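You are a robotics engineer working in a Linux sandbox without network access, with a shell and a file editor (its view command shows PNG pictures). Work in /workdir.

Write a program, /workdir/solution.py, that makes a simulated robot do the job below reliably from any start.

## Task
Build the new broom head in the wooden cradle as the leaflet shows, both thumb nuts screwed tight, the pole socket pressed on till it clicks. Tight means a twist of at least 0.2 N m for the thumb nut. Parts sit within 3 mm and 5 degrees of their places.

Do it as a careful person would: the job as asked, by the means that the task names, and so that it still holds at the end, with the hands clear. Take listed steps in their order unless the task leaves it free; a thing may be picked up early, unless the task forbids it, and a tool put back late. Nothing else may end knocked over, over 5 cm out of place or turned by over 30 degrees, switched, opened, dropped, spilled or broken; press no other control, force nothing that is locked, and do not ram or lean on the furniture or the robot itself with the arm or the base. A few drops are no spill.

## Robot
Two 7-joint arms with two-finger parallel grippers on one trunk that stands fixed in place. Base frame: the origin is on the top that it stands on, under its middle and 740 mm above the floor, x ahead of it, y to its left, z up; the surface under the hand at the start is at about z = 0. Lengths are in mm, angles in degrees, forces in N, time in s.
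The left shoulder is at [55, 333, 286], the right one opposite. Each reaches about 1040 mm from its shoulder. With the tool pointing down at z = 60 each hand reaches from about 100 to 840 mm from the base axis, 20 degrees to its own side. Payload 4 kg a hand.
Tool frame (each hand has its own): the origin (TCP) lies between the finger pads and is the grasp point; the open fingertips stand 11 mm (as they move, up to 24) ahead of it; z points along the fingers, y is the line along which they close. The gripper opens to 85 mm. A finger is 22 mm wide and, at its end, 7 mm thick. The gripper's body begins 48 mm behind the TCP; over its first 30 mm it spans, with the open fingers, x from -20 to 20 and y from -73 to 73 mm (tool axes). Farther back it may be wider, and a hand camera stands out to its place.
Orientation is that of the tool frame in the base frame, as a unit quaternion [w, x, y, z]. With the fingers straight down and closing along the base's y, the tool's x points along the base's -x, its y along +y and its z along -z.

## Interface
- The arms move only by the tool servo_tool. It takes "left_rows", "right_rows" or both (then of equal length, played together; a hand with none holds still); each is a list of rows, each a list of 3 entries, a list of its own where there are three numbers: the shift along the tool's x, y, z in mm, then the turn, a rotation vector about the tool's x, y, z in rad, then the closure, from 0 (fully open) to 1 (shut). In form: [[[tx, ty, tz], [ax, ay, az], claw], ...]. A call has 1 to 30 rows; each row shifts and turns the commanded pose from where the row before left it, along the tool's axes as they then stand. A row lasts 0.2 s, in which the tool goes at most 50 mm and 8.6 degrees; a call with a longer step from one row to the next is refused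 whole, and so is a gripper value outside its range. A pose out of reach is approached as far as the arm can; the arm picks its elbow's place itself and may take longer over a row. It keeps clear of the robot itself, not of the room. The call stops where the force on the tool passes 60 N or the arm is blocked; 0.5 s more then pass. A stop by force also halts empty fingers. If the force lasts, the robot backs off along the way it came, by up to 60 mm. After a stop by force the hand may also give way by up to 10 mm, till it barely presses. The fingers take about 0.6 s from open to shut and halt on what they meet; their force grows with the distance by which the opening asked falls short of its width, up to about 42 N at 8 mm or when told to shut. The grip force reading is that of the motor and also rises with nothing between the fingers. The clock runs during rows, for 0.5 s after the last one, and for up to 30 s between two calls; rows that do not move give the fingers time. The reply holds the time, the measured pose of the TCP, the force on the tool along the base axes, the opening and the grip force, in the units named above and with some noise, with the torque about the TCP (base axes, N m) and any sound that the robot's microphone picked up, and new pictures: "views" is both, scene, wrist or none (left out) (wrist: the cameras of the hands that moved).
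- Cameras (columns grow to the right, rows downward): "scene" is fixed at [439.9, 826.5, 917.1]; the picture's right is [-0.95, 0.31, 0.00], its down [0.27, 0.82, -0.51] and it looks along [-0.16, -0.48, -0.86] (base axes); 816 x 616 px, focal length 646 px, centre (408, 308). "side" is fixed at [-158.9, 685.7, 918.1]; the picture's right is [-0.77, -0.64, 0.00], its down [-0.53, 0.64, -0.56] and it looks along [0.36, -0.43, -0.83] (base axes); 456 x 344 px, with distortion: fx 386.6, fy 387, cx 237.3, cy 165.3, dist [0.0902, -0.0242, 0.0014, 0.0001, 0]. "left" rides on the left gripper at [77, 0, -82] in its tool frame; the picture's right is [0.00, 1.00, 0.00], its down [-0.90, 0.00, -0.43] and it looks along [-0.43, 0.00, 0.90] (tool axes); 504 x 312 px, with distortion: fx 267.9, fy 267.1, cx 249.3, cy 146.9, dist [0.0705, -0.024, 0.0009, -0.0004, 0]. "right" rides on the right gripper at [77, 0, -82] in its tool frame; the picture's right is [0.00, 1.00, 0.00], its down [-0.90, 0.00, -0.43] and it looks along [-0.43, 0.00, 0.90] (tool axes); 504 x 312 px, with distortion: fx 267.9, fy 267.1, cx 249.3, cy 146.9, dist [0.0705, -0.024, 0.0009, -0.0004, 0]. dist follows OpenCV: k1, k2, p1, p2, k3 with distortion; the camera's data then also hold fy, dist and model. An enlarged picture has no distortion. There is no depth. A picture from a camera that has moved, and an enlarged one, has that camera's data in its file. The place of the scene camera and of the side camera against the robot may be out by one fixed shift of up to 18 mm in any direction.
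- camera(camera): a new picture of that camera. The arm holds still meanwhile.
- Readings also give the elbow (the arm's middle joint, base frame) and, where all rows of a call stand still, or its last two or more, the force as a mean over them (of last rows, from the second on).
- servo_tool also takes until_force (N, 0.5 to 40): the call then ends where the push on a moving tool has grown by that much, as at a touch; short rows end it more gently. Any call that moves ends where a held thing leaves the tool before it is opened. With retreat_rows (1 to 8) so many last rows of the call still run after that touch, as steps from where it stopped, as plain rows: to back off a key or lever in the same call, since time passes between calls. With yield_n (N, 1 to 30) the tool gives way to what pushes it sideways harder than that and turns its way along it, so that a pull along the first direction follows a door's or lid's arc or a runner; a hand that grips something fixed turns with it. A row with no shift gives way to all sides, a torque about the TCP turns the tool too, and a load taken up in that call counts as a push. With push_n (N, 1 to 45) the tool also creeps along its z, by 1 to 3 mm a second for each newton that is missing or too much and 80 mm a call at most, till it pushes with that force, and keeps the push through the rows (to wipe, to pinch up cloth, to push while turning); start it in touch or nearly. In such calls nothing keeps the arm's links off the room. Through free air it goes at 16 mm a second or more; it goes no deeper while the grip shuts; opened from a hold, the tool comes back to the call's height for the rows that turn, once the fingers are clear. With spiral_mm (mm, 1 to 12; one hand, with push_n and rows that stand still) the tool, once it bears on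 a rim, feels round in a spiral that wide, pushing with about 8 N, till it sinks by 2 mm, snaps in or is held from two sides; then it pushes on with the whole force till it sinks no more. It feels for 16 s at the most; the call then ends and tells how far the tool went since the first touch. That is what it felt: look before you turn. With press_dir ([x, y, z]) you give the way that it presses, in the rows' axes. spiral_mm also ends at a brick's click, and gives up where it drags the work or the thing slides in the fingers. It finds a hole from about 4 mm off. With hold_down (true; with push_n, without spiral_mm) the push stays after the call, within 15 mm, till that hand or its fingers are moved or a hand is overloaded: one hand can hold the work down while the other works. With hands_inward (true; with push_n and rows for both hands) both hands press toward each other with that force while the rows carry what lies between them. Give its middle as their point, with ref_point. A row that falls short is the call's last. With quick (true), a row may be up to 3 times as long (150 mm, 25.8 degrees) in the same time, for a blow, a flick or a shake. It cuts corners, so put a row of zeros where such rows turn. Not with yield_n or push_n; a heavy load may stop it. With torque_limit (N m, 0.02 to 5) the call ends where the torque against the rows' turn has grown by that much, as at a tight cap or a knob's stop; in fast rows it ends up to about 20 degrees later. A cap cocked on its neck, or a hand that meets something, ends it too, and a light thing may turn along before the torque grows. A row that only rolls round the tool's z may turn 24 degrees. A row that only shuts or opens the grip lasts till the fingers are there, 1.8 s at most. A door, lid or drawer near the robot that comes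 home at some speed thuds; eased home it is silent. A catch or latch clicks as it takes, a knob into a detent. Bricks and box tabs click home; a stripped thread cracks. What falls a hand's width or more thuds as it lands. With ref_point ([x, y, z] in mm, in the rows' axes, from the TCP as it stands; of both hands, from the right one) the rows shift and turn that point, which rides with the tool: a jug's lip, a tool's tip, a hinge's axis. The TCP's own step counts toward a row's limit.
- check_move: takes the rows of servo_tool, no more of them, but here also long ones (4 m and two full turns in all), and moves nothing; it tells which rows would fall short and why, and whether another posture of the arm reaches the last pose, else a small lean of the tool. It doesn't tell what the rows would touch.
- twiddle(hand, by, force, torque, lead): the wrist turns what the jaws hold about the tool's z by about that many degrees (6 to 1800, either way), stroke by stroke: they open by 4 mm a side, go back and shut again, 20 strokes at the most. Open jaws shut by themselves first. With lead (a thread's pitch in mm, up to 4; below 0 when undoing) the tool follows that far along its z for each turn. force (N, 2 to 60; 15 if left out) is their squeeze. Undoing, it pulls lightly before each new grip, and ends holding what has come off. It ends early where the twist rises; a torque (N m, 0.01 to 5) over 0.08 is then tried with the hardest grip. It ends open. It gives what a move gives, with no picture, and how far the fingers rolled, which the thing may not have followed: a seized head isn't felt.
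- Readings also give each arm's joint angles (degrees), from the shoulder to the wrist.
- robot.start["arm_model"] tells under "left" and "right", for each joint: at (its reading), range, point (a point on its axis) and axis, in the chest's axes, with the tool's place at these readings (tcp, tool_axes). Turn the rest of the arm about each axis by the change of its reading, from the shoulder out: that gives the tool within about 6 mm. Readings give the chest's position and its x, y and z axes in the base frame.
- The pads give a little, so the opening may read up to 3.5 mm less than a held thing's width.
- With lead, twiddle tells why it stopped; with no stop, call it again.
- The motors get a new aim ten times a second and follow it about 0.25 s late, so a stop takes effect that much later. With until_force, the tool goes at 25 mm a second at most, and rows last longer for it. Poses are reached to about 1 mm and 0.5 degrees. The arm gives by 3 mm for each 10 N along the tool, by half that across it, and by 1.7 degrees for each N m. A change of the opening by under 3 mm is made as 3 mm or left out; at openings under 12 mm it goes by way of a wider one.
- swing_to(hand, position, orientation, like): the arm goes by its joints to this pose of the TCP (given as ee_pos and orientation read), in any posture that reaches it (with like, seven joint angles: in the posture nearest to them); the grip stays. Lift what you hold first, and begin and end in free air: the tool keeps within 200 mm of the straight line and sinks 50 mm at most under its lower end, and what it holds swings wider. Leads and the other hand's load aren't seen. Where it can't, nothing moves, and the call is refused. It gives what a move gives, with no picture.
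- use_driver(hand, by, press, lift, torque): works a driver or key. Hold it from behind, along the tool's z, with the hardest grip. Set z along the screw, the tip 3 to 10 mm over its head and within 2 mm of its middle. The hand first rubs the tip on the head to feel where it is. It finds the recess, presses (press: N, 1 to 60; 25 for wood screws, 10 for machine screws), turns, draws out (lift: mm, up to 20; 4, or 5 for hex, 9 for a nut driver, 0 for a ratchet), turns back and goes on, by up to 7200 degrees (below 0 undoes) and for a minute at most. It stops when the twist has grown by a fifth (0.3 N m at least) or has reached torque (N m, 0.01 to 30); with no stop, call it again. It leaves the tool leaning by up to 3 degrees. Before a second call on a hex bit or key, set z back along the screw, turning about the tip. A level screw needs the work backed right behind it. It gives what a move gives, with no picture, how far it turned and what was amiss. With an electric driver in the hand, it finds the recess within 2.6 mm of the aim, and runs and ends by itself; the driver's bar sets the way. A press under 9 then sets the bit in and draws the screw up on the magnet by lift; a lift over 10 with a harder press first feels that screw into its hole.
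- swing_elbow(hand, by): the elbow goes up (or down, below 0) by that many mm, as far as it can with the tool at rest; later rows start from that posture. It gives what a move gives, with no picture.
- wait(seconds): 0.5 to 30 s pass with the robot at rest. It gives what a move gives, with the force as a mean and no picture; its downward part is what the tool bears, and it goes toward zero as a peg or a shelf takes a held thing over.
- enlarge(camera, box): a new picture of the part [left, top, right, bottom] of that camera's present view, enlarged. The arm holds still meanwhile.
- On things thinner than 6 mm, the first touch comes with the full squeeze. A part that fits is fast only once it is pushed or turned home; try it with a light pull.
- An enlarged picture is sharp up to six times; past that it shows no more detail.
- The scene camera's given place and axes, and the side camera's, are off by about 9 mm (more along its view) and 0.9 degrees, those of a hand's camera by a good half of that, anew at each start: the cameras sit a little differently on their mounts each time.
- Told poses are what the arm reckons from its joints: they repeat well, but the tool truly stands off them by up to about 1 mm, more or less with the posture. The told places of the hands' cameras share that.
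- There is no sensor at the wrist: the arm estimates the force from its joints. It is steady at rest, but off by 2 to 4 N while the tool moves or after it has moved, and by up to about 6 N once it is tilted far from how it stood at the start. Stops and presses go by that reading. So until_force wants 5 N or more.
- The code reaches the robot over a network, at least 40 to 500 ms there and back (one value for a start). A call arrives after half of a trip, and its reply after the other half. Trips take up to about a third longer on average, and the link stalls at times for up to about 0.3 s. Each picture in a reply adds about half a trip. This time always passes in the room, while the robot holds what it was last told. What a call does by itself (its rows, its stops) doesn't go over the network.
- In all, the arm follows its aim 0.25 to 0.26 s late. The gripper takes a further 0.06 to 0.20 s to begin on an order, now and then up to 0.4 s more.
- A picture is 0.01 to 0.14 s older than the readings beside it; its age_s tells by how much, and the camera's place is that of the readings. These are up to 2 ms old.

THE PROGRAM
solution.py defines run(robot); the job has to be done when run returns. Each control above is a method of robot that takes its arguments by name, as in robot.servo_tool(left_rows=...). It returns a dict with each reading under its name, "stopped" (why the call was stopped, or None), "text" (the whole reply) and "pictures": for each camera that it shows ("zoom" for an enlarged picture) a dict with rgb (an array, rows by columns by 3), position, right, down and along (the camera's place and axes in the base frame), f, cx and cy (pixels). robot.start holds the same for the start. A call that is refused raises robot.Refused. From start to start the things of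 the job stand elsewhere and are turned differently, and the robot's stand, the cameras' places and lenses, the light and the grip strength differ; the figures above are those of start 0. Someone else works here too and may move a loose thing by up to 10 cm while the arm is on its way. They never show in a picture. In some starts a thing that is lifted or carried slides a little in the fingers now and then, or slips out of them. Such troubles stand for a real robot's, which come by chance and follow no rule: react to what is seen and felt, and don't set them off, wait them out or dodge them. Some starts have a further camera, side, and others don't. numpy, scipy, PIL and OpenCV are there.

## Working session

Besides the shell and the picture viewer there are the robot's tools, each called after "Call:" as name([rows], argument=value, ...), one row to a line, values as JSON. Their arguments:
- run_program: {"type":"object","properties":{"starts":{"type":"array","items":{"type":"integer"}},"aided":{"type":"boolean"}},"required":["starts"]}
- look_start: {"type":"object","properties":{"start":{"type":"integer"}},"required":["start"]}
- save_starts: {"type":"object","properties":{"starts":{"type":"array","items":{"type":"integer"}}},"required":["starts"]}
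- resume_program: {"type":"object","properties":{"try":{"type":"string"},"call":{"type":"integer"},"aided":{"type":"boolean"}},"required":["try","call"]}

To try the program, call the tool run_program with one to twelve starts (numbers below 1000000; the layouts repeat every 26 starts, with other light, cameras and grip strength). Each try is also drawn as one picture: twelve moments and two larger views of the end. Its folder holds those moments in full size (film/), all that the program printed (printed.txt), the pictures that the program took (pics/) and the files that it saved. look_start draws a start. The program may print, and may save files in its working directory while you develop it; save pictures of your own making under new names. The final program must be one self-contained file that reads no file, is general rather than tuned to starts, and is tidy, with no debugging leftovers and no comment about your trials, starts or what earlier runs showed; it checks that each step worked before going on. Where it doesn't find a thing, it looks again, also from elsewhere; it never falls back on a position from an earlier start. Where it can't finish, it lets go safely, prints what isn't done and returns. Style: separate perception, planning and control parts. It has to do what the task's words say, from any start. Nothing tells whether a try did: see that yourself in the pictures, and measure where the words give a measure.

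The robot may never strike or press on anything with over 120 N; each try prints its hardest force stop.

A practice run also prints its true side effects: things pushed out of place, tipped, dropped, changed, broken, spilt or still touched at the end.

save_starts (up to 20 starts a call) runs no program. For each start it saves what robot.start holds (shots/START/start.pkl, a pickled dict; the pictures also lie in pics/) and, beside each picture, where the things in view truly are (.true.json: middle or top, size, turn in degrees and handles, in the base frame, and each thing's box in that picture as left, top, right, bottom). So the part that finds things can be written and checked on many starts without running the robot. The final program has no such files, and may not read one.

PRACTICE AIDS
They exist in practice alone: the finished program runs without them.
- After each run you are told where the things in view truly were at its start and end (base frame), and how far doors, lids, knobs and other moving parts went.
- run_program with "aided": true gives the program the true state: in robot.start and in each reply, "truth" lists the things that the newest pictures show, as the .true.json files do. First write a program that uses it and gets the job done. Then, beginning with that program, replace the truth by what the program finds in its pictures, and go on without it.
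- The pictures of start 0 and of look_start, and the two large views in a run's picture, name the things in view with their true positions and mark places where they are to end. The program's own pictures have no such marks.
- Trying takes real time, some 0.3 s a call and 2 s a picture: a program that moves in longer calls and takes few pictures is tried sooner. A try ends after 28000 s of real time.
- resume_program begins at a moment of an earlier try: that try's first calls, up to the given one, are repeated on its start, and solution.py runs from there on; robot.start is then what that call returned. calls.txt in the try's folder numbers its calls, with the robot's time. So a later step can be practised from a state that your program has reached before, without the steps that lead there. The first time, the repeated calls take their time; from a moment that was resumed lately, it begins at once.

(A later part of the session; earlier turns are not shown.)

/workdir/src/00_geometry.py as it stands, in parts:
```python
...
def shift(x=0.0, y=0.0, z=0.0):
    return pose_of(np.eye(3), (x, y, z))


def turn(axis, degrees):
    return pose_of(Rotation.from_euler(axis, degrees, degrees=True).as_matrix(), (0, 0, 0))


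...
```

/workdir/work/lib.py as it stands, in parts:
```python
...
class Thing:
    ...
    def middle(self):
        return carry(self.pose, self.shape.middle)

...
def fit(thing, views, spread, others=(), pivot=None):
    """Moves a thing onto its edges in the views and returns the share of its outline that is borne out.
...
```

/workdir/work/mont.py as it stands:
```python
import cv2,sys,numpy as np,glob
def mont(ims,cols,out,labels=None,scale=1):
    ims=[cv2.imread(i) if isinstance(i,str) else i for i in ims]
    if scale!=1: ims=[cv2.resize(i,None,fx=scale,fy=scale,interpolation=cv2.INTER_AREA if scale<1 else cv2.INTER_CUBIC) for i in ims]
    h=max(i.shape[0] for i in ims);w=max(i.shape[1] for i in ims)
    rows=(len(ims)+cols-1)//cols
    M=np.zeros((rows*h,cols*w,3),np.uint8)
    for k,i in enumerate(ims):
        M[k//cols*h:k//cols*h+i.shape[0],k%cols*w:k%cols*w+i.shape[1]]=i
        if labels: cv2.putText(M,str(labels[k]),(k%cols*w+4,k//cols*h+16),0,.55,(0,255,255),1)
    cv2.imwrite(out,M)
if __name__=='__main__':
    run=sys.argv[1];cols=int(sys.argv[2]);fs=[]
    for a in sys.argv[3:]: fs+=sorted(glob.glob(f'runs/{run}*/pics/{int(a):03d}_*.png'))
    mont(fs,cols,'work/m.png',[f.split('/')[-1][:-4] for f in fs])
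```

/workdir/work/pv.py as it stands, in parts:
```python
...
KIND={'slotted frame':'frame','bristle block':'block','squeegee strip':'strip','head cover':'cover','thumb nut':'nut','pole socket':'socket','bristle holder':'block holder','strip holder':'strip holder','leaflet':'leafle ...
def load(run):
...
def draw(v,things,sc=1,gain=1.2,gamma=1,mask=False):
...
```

View /workdir/work/m.png

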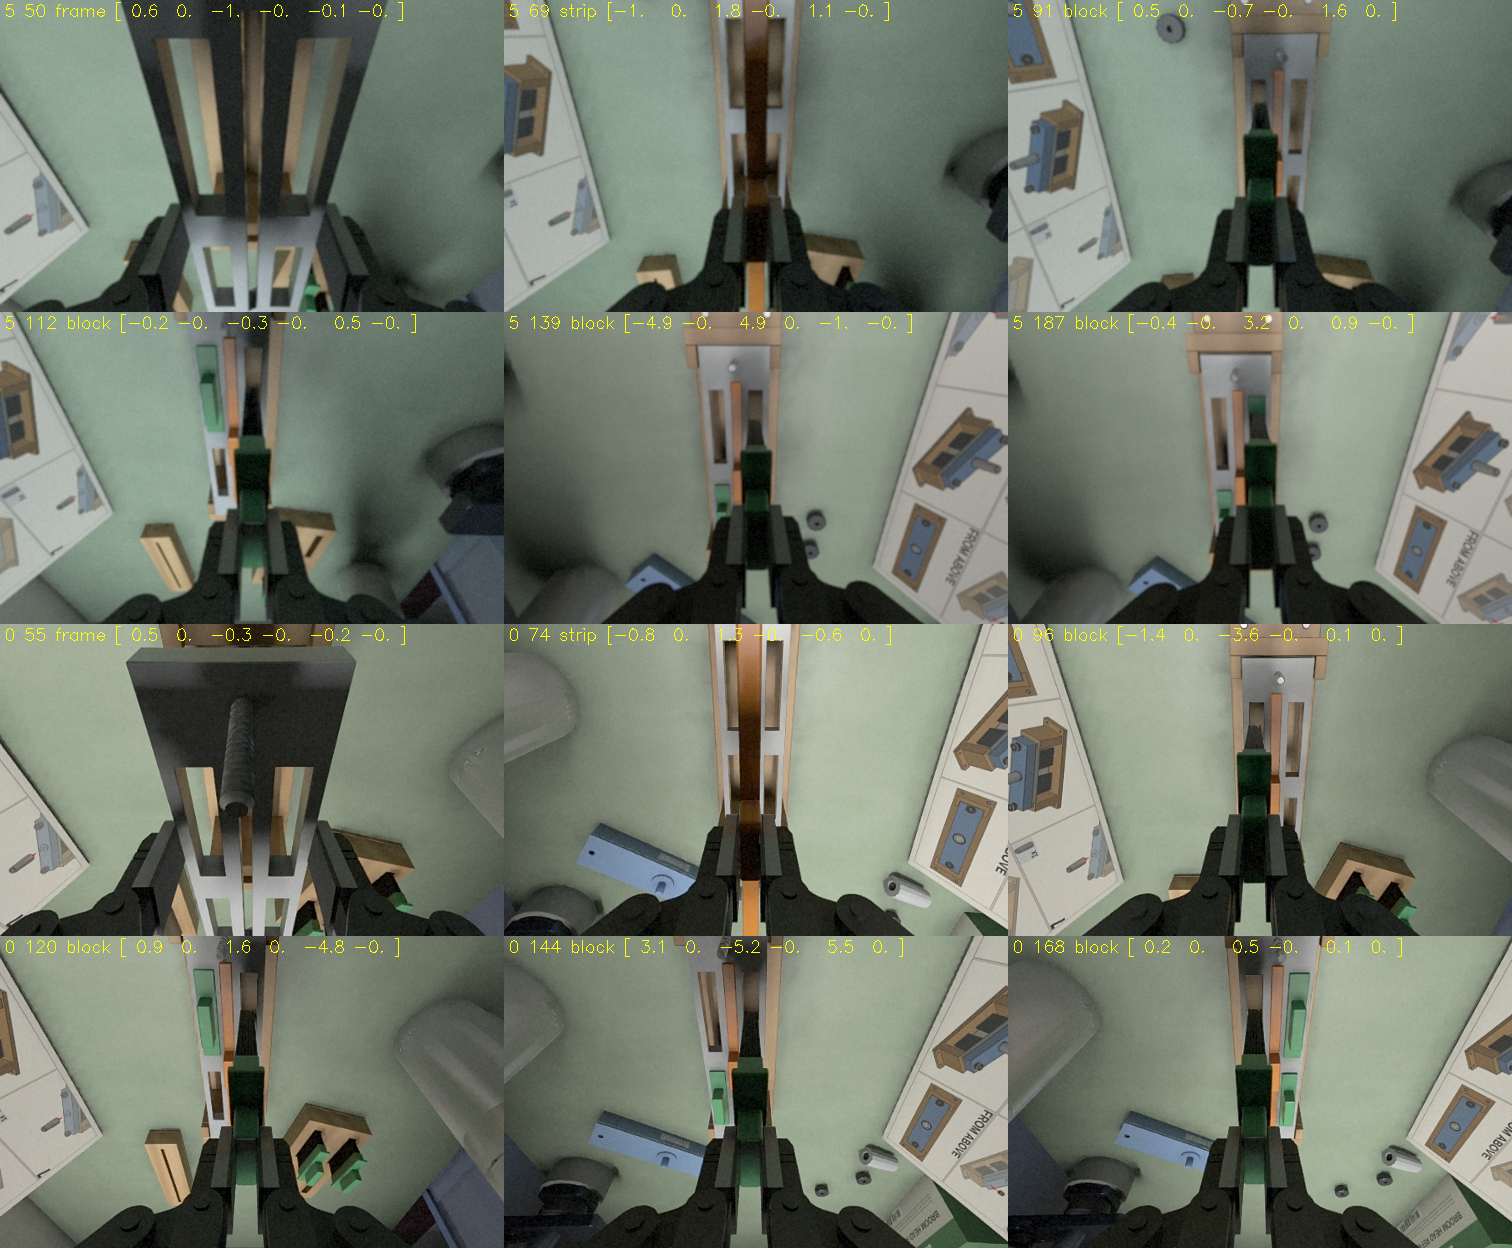

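```bash
cd /workdir/runs; for r in 014_start0 014_start1 014_start6 014_start5; do echo == $r; grep -E "line_up|touch_down|feel_round|TROUBLE" $r/notes.txt | awk '/line_up/{printf "\n%s: ", $3} /touch_down/{sub(/ F .*/,""); sub(/.*err /,""); printf "%s ", $0} /feel_round/{printf "~ "} /TROUBLE/{printf "! "}' | cut -c1-200; done; cat 014_start0/printed.txt | head; python3 - <<'E'
import pickle
L,S=pickle.load(open('/workdir/runs/014_start2/log.pkl','rb'))
for i in (59,61,104,106,151): print(i,L[i][2]['stopped'],'|',[l for l in L[i][2]['text'].split('\n') if 'since' in l])
print(L[99][2]['truth'][:3])
print([k for k in L[103][2]])
print(L[103][2].get('truth'))
E
```

```text
== 014_start0

frame: [-0.3 -0.3 -0. ] 
strip: [0.4 0.  0.8] 
block: [-0.1  0.1 12.7] ~ [0.2 0.1 0.6] 
block: [ 0.5 -1.  12.9] ~ [ 0.1 -0.1  0.8] 
block: [-0.2  0.3 12.1] ~ [0.4 0.2 0.4] 
block: [ 0.5 -0.1 12.3] ~ [0.2 0.1 0.3] 
cover: [-0.3 -0.7  0.2] 
nut: [-0.1 -0.4  1. ] 
nut: [0.4 0.1 0.2] [ 0.6 -0.6 -0. ] 
socket: [ 0.1 -0.5 -1.1] [ 0.9  0.3 -1.5] 
== 014_start1

frame: [ 0.6 -0.7 -0.3] 
strip: [ 0.3 -0.3  0.9] 
block: [-0.2 -0.5  0.1] 
block: [-0.2 -0.  12.3] ~ [0.  0.  0.1] 
block: [ 0.1  0.4 12.6] ~ [0.3 0.1 0.4] 
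block: [-0.   0.6 12. ] ~ [0.  0.2 0.3] ! ! 
cover: [0.1 0.3 2.4] 
nut: [-0.2 -0.4 -0.4] 
nut: [-0.6  1.2  0.4] [-0.2 -0.1 -0.2] 
socket: [ 0.2 -0.4 -0.9] [-0.  -0.4 -0.7] 
== 014_start6

frame: [ 0.7 -0.6 -0.1] 
strip: [ 0.  -0.5  0.3] 
block: [0.1 0.1 0.6] 
block: [0.1 0.3 0.3] 
block: [-0.1 -0.7  0.8] 
block: [ 0.1 -0.4  0.5] 
cover: [-0.1 -0.2  0. ] 
nut: [ 0.  -0.   5.2] ~ [0.  0.  0.1] 
nut: [-0.1 -0.6  5.5] ~ [0.5 0.3 0.7] ! ! 
socket: [ 0.4 -0.1  0.2] [ 0.3  0.4 -1.1] 
== 014_start5

frame: [-0.1 -0.7  0. ] 
strip: [ 0.5 -0.2  0.3] 
block: [ 0.4 -0.7  0.3] 
block: [ 0.1  0.6 12.6] ~ [ 0.  -0.2  0.4] 
block: [ 0.1  0.3 70.8] ~ [0.3 0.2 4.7] ~ [0.  0.5 4.1] ~ [0.2 0.  4. ] ~ ! ! ! 
block: [ 1.4  0.1 87.3] ~ [-0.2  0.  87.4] ~ [-0.1  0.2 87.3] ~ [ 0.1  0.5 87.3] ~ ! ! ! ! ! 
59 None | ['the left tool went since the first touch: [-0.8, -1.1, -2.4]']
61 None | ['the left tool went since the first touch: [0.3, 1.2, -1.7]']
104 None | ['the left tool went since the first touch: [0.3, -2.1, -0.4]']
106 stopped in row 3 (left hand): it sank and bears again, or is held from two sides; the commanded pose is now the measured one | ['the left tool went since the first touch: [-3.5, 4.0, 0.2]']
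151 None | ['the left tool went since the first touch: [0.1, 2.0, -0.1]']
[{'name': 'slotted frame', 'centre': [300.0, 310.0, 99.0], 'size': [228.0, 56.0, 49.0], 'yaw': -90.0, 'tilt': 0, 'foot_top_z': [74.0, 123.0]}, {'name': 'bristle block', 'centre': [201.0, 627.0, 50.0], 'size': [74.0, 15.0, 88.0], 'yaw': -83.0, 'tilt': 0, 'foot_top_z': [6.0, 94.0]}, {'name': 'bristle block', 'centre': [317.0, 264.0, 173.0], 'size': [74.0, 15.0, 88.0], 'yaw': -90.0, 'tilt': 1, 'foot_top_z': [129.0, 218.0]}]
['stopped', 'text', 'clock', 'left_ee_pos', 'left_orientation', 'left_ft_force', 'left_moment', 'left_gripper_width', 'left_grip_force', 'left_joint angles', 'left_elbow', 'right_ee_pos', 'right_orientation', 'right_ft_force', 'right_moment', 'right_gripper_width', 'right_grip_force', 'right_joint angles', 'right_elbow', "left joints allow a turn about the tool's z of", 'chest position', 'chest axes', 'stopped in row 8 (left hand)', 'truth', 'pictures']
[{'name': 'slotted frame', 'centre': [300.0, 310.0, 99.0], 'size': [228.0, 56.0, 49.0], 'yaw': -90.0, 'tilt': 0, 'foot_top_z': [74.0, 123.0]}, {'name': 'bristle block', 'centre': [201.0, 627.0, 50.0], 'size': [74.0, 15.0, 88.0], 'yaw': -83.0, 'tilt': 0, 'foot_top_z': [6.0, 94.0]}, {'name': 'bristle block', 'centre': [317.0, 264.0, 64.0], 'size': [74.0, 15.0, 88.0], 'yaw': -89.0, 'tilt': 1, 'foot_top_z': [20.0, 108.0]}, {'name': 'bristle block', 'centre': [214.0, 528.0, 50.0], 'size': [74.0, 15.0, 88.0], 'yaw': -83.0, 'tilt': 0, 'foot_top_z': [6.0, 94.0]}, {'name': 'bristle block', 'centre': [269.0, 535.0, 50.0], 'size': [74.0, 15.0, 88.0], 'yaw': -83.0, 'tilt': 0, 'foot_top_z': [6.0, 94.0]}, {'name': 'squeegee strip', 'centre': [301.0, 310.0, 64.0], 'size': [176.0, 9.0, 88.0], 'yaw': -89.0, 'tilt': 0, 'foot_top_z': [20.0, 108.0]}, {'name':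 'head cover', 'centre': [234.0, 47.0, 23.0], 'size': [228.0, 56.0, 45.0], 'yaw': 3.0, 'tilt': 0, 'foot_top_z': [0.0, 45.0]}, {'name': 'thumb nut', 'centre': [385.0, 228.0, 8.0], 'size': [27.0, 27.0, 16.0], 'yaw': 76.0, 'tilt': 0, 'foot_top_z': [0.0, 16.0]}, {'name': 'thumb nut', 'centre': [183.0, 141.0, 8.0], 'size': [27.0, 27.0, 16.0], 'yaw': 31.0, 'tilt': 0, 'foot_top_z': [0.0, 16.0]}, {'name': 'pole socket', 'centre': [398.0, 161.0, 15.0], 'size': [30.0, 30.0, 60.0], 'yaw': 78.0, 'tilt': 93, 'foot_top_z': [-2.0, 31.0]}, {'name': 'leaflet', 'centre': [611.0, 228.0, 133.0], 'size': [420.0, 193.0, 265.0], 'yaw': -92.0, 'tilt': 0, 'foot_top_z': [0.0, 265.0]}, {'name': 'bristle holder', 'centre': [235.0, 581.0, 18.0], 'size': [200.0, 100.0, 36.0], 'yaw': -83.0, 'tilt': 0, 'foot_top_z': [0.0, 36.0]}, {'name': 'strip holder', 'centre': [351.0, 682.0, 15.0], 'size': [200.0, 50.0, 30.0], 'yaw': -85.0, 'tilt': 0, 'foot_top_z': [0.0, 30.0]}]
```

```bash
cd /workdir/work; cat > jumps.py <<'E'
"""jumps of things in the truth between calls, while not held"""
import sys,pickle,numpy as np
for run in sys.argv[1:]:
    L,S=pickle.load(open(f'/workdir/runs/{run}/log.pkl','rb')); last={}
    for i,(n,k,o) in enumerate(L):
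        T=o.get('truth',[])
        for name in {t['name'] for t in T}:
            if name in('thumb nut','bristle block'): continue
            t=[t for t in T if t['name']==name][0]; c=np.array(t['centre'])
            if name in last and np.linalg.norm(c-last[name][1])>8 and abs(c[2]-last[name][1][2])<3 and c[2]<60:
                print(run,name,last[name][0],'->',i,last[name][1],c,last[name][2],t['yaw'])
                for j in range(max(last[name][0]-2,i-6),i+3):
                    oo=L[j][2]
                    if 'clock' in oo:
                        h=L[j][1].get('hand','left' if 'left_rows' in L[j][1] else 'right');print('   ',j,L[j][0],oo['clock'],oo[h+'_ee_pos'],round(np.linalg.norm(np.array(oo[h+'_ee_pos'])-last[name][1])),oo[h+'_gripper_width'],(oo['stopped'] or '')[:50])
            last[name]=(i,c,t['yaw'])
E
python3 jumps.py 014_start1 014_start6 014_start0 014_start2 014_start5
```

```text
014_start1 head cover 179 -> 180 [ 246. -511.   23.] [ 202. -573.   23.] -85.0 -84.0
    177 swing_to 326.1 [250.9, -547.6, 147.3] 130 85.1 
    180 servo_tool 328.1 [248.6, -525.5, 69.7] 49 72.0 
    181 servo_tool 329.0 [247.5, -521.4, 55.6] 34 72.0 
    182 servo_tool 330.7 [247.9, -517.6, 43.8] 22 72.0 stopped in row 5 (right hand): the force on the to
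014_start6 pole socket 239 -> 240 [ 343. -318.   15.] [ 270. -275.   15.] -63.0 123.0
    237 swing_to 421.5 [385.3, -403.1, 115.9] 139 85.1 
    240 servo_tool 423.4 [359.7, -351.8, 58.6] 58 46.5 
    241 servo_tool 424.4 [354.6, -342.8, 47.7] 43 46.5 
    242 servo_tool 426.2 [345.6, -323.9, 27.3] 14 46.5 
014_start6 pole socket 240 -> 241 [ 270. -275.   15.] [ 239. -283.   15.] 123.0 -161.0
    240 servo_tool 423.4 [359.7, -351.8, 58.6] 126 46.5 
    241 servo_tool 424.4 [354.6, -342.8, 47.7] 113 46.5 
    242 servo_tool 426.2 [345.6, -323.9, 27.3] 91 46.5 
    243 servo_tool 427.6 [346.0, -323.9, 27.4] 91 0.0 
```

```bash
cd /workdir/work; cat > ti.py <<'E'
"""re-run inspect variants on logged views"""
from pv import *
import re
def refine(thing, views, spread, others=(), pivot=None):
    near, far = Thing(thing.kind, thing.pose), Thing(thing.kind, thing.pose)
    near.score = fit(near, views, np.minimum(spread, 1.5), others, pivot)
    far.score = fit(far, views, spread, others, pivot)
    return near,far
for run in sys.argv[1:]:
    L,views,_=load(run)
    for l in open(f'/workdir/runs/{run}/notes.txt'):
        m=re.match(r'\[(\d+)\] inspect (\w+) . \w+ sup (\S+) mid \[(.*?)\]',l)
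        if not m: continue
        i=int(m[1]);vs=[v for v in views if i-1<=v.i<=i]; v=vs[-1]; mid=np.array(m[4].split(),float)
        t=min([t for t in v.things if t.kind==m[2]],key=lambda t:np.linalg.norm(t.middle-mid)); others=[o for o in v.things if o is not t]
        tr=[np.array(x['centre']) for x in v.truth if KIND.get(x['name'])==t.kind]
        if not tr: continue
        tr=min(tr,key=lambda c:np.linalg.norm(c-t.middle))
        e=lambda t: np.linalg.norm((tr-t.middle)[:2])
        n,f=refine(t,[v],np.array([6,6,0,0,0,0 if t.kind=='nut' else 5.]),others)
        n2,f2=refine(t,vs,np.array([6,6,0,0,0,0 if t.kind=='nut' else 5.]),others)
        old=np.linalg.norm((tr-mid)[:2])
        if max(old,e(n),e(f),e(n2),e(f2))>1.6 or n.score<.55: print(run[9:],i,t.kind,f'z{t.middle[2]:.0f} prior {e(t):.1f} old {old:.1f}/{m[3]} near {e(n):.1f}/{n.score:.2f} far {e(f):.1f}/{f.score:.2f} | both {e(n2):.1f}/{n2.score:.2f} {e(f2):.1f}/{f2.score:.2f}')
E
python3 ti.py 014_start0 014_start1 014_start2 014_start5 014_start6 012_start4
```

```text
0 221 nut z8 prior 0.5 old 1.6/0.71 near 1.7/0.71 far 1.2/0.70 | both 1.7/0.75 1.7/0.74
0 244 socket z15 prior 4.1 old 0.6/0.83 near 2.4/0.58 far 2.4/0.58 | both 2.5/0.57 2.4/0.57
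0 286 socket z156 prior 0.6 old 2.8/0.75 near 0.6/0.63 far 4.6/0.64 | both 2.8/0.81 3.4/0.79
0 289 socket z156 prior 2.9 old 0.9/0.67 near 1.6/0.64 far 0.9/0.65 | both 0.9/0.68 0.9/0.67
1 193 cover z23 prior 1.7 old 1.6/0.77 near 1.6/0.77 far 1.6/0.77 | both 1.6/0.77 1.6/0.77
1 213 nut z8 prior 2.4 old 1.6/0.78 near 1.6/0.77 far 1.6/0.77 | both 1.6/0.78 1.6/0.78
1 253 nut z125 prior 3.2 old 0.1/0.72 near 1.8/0.47 far 0.1/0.73 | both 0.6/0.64 0.3/0.76
1 272 socket z15 prior 3.4 old 2.2/0.65 near 2.2/0.65 far 2.2/0.65 | both 2.2/0.58 2.2/0.58
1 278 socket z15 prior 2.2 old 0.4/0.75 near 0.3/0.75 far 2.2/0.70 | both 2.3/0.76 2.3/0.76
1 296 socket z156 prior 0.6 old 3.5/0.75 near 3.1/0.77 far 3.7/0.77 | both 2.9/0.85 3.6/0.86
1 299 socket z156 prior 3.5 old 0.5/0.72 near 4.0/0.23 far 0.5/0.73 | both 4.1/0.31 0.6/0.72
2 122 block z173 prior 2.5 old 6.0/0.45 near 3.5/0.47 far 3.5/0.46 | both 3.5/0.52 3.5/0.52
5 129 block z50 prior 0.2 old 5.8/0.64 near 1.4/0.78 far 1.4/0.78 | both 1.4/0.77 1.4/0.77
5 161 block z175 prior 4.1 old 1.6/0.71 near 5.1/0.70 far 1.6/0.71 | both 3.3/0.70 1.7/0.70
5 209 block z177 prior 3.5 old 5.6/0.69 near 4.2/0.70 far 4.3/0.70 | both 4.2/0.71 4.2/0.70
6 61 strip z50 prior 0.9 old 0.4/0.80 near 0.5/0.80 far 4.3/0.76 | both 0.4/0.81 0.4/0.81
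6 236 socket z15 prior 3.4 old 0.6/0.71 near 1.3/0.43 far 3.8/0.47 | both 1.2/0.44 3.0/0.57
6 239 socket z15 prior 0.6 old 0.7/0.55 near 0.7/0.54 far 0.7/0.55 | both 0.8/0.63 0.7/0.54
6 255 socket z15 prior 3.9 old 0.1/0.59 near 3.9/0.38 far 3.1/0.47 | both 3.9/0.42 3.9/0.42
4 393 socket z15 prior 0.6 old 0.2/0.66 near 1.8/0.50 far 2.0/0.47 | both 1.8/0.48 2.2/0.47
4 397 socket z15 prior 0.2 old 2.4/0.62 near 0.4/0.60 far 0.4/0.60 | both 0.4/0.52 2.6/0.62
4 415 socket z156 prior 0.7 old 1.7/0.46 near 0.6/0.45 far 6.3/0.57 | both 0.4/0.58 6.1/0.66
4 418 socket z156 prior 1.8 old 0.5/0.50 near 0.5/0.50 far 0.5/0.48 | both 0.5/0.52 0.5/0.51
```

```bash
cd /workdir/work; cat > ts.py <<'E'
from pv import *
import re
ims=[];lab=[]
for run in sys.argv[1:]:
    L,views,_=load(run)
    for l in open(f'/workdir/runs/{run}/notes.txt'):
        m=re.match(r'\[(\d+)\] inspect (socket) . \w+ sup (\S+) mid \[(.*?)\]',l)
        if not m: continue
        i=int(m[1]);vs=[v for v in views if i-1<=v.i<=i]; v=vs[-1]; mid=np.array(m[4].split(),float)
        t=[t for t in v.things if t.kind==m[2]][0]; others=[o for o in v.things if o is not t]
        res=[]
        for fl in (0,180):
            g=Thing('socket',shift(*t.middle)@turn('z',fl)@shift(*-t.middle)@t.pose)
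            fit(g,vs[:1],[6,6,0,0,0,5],others); g.score=fit(g,[v],[1.5,1.5,0,0,0,2],others); res.append(g)
        g=max(res,key=lambda g:g.score)
        ims.append(draw(v,[g],1,1.3,.7));lab.append(f'{run[9:]} {i} {res[0].score:.2f} {res[1].score:.2f}')
mont(ims[:16],4,'/workdir/work/m.png',lab,.9)
E
python3 ts.py 014_start0 014_start1 014_start6 012_start4
```

```text
(no output)
```

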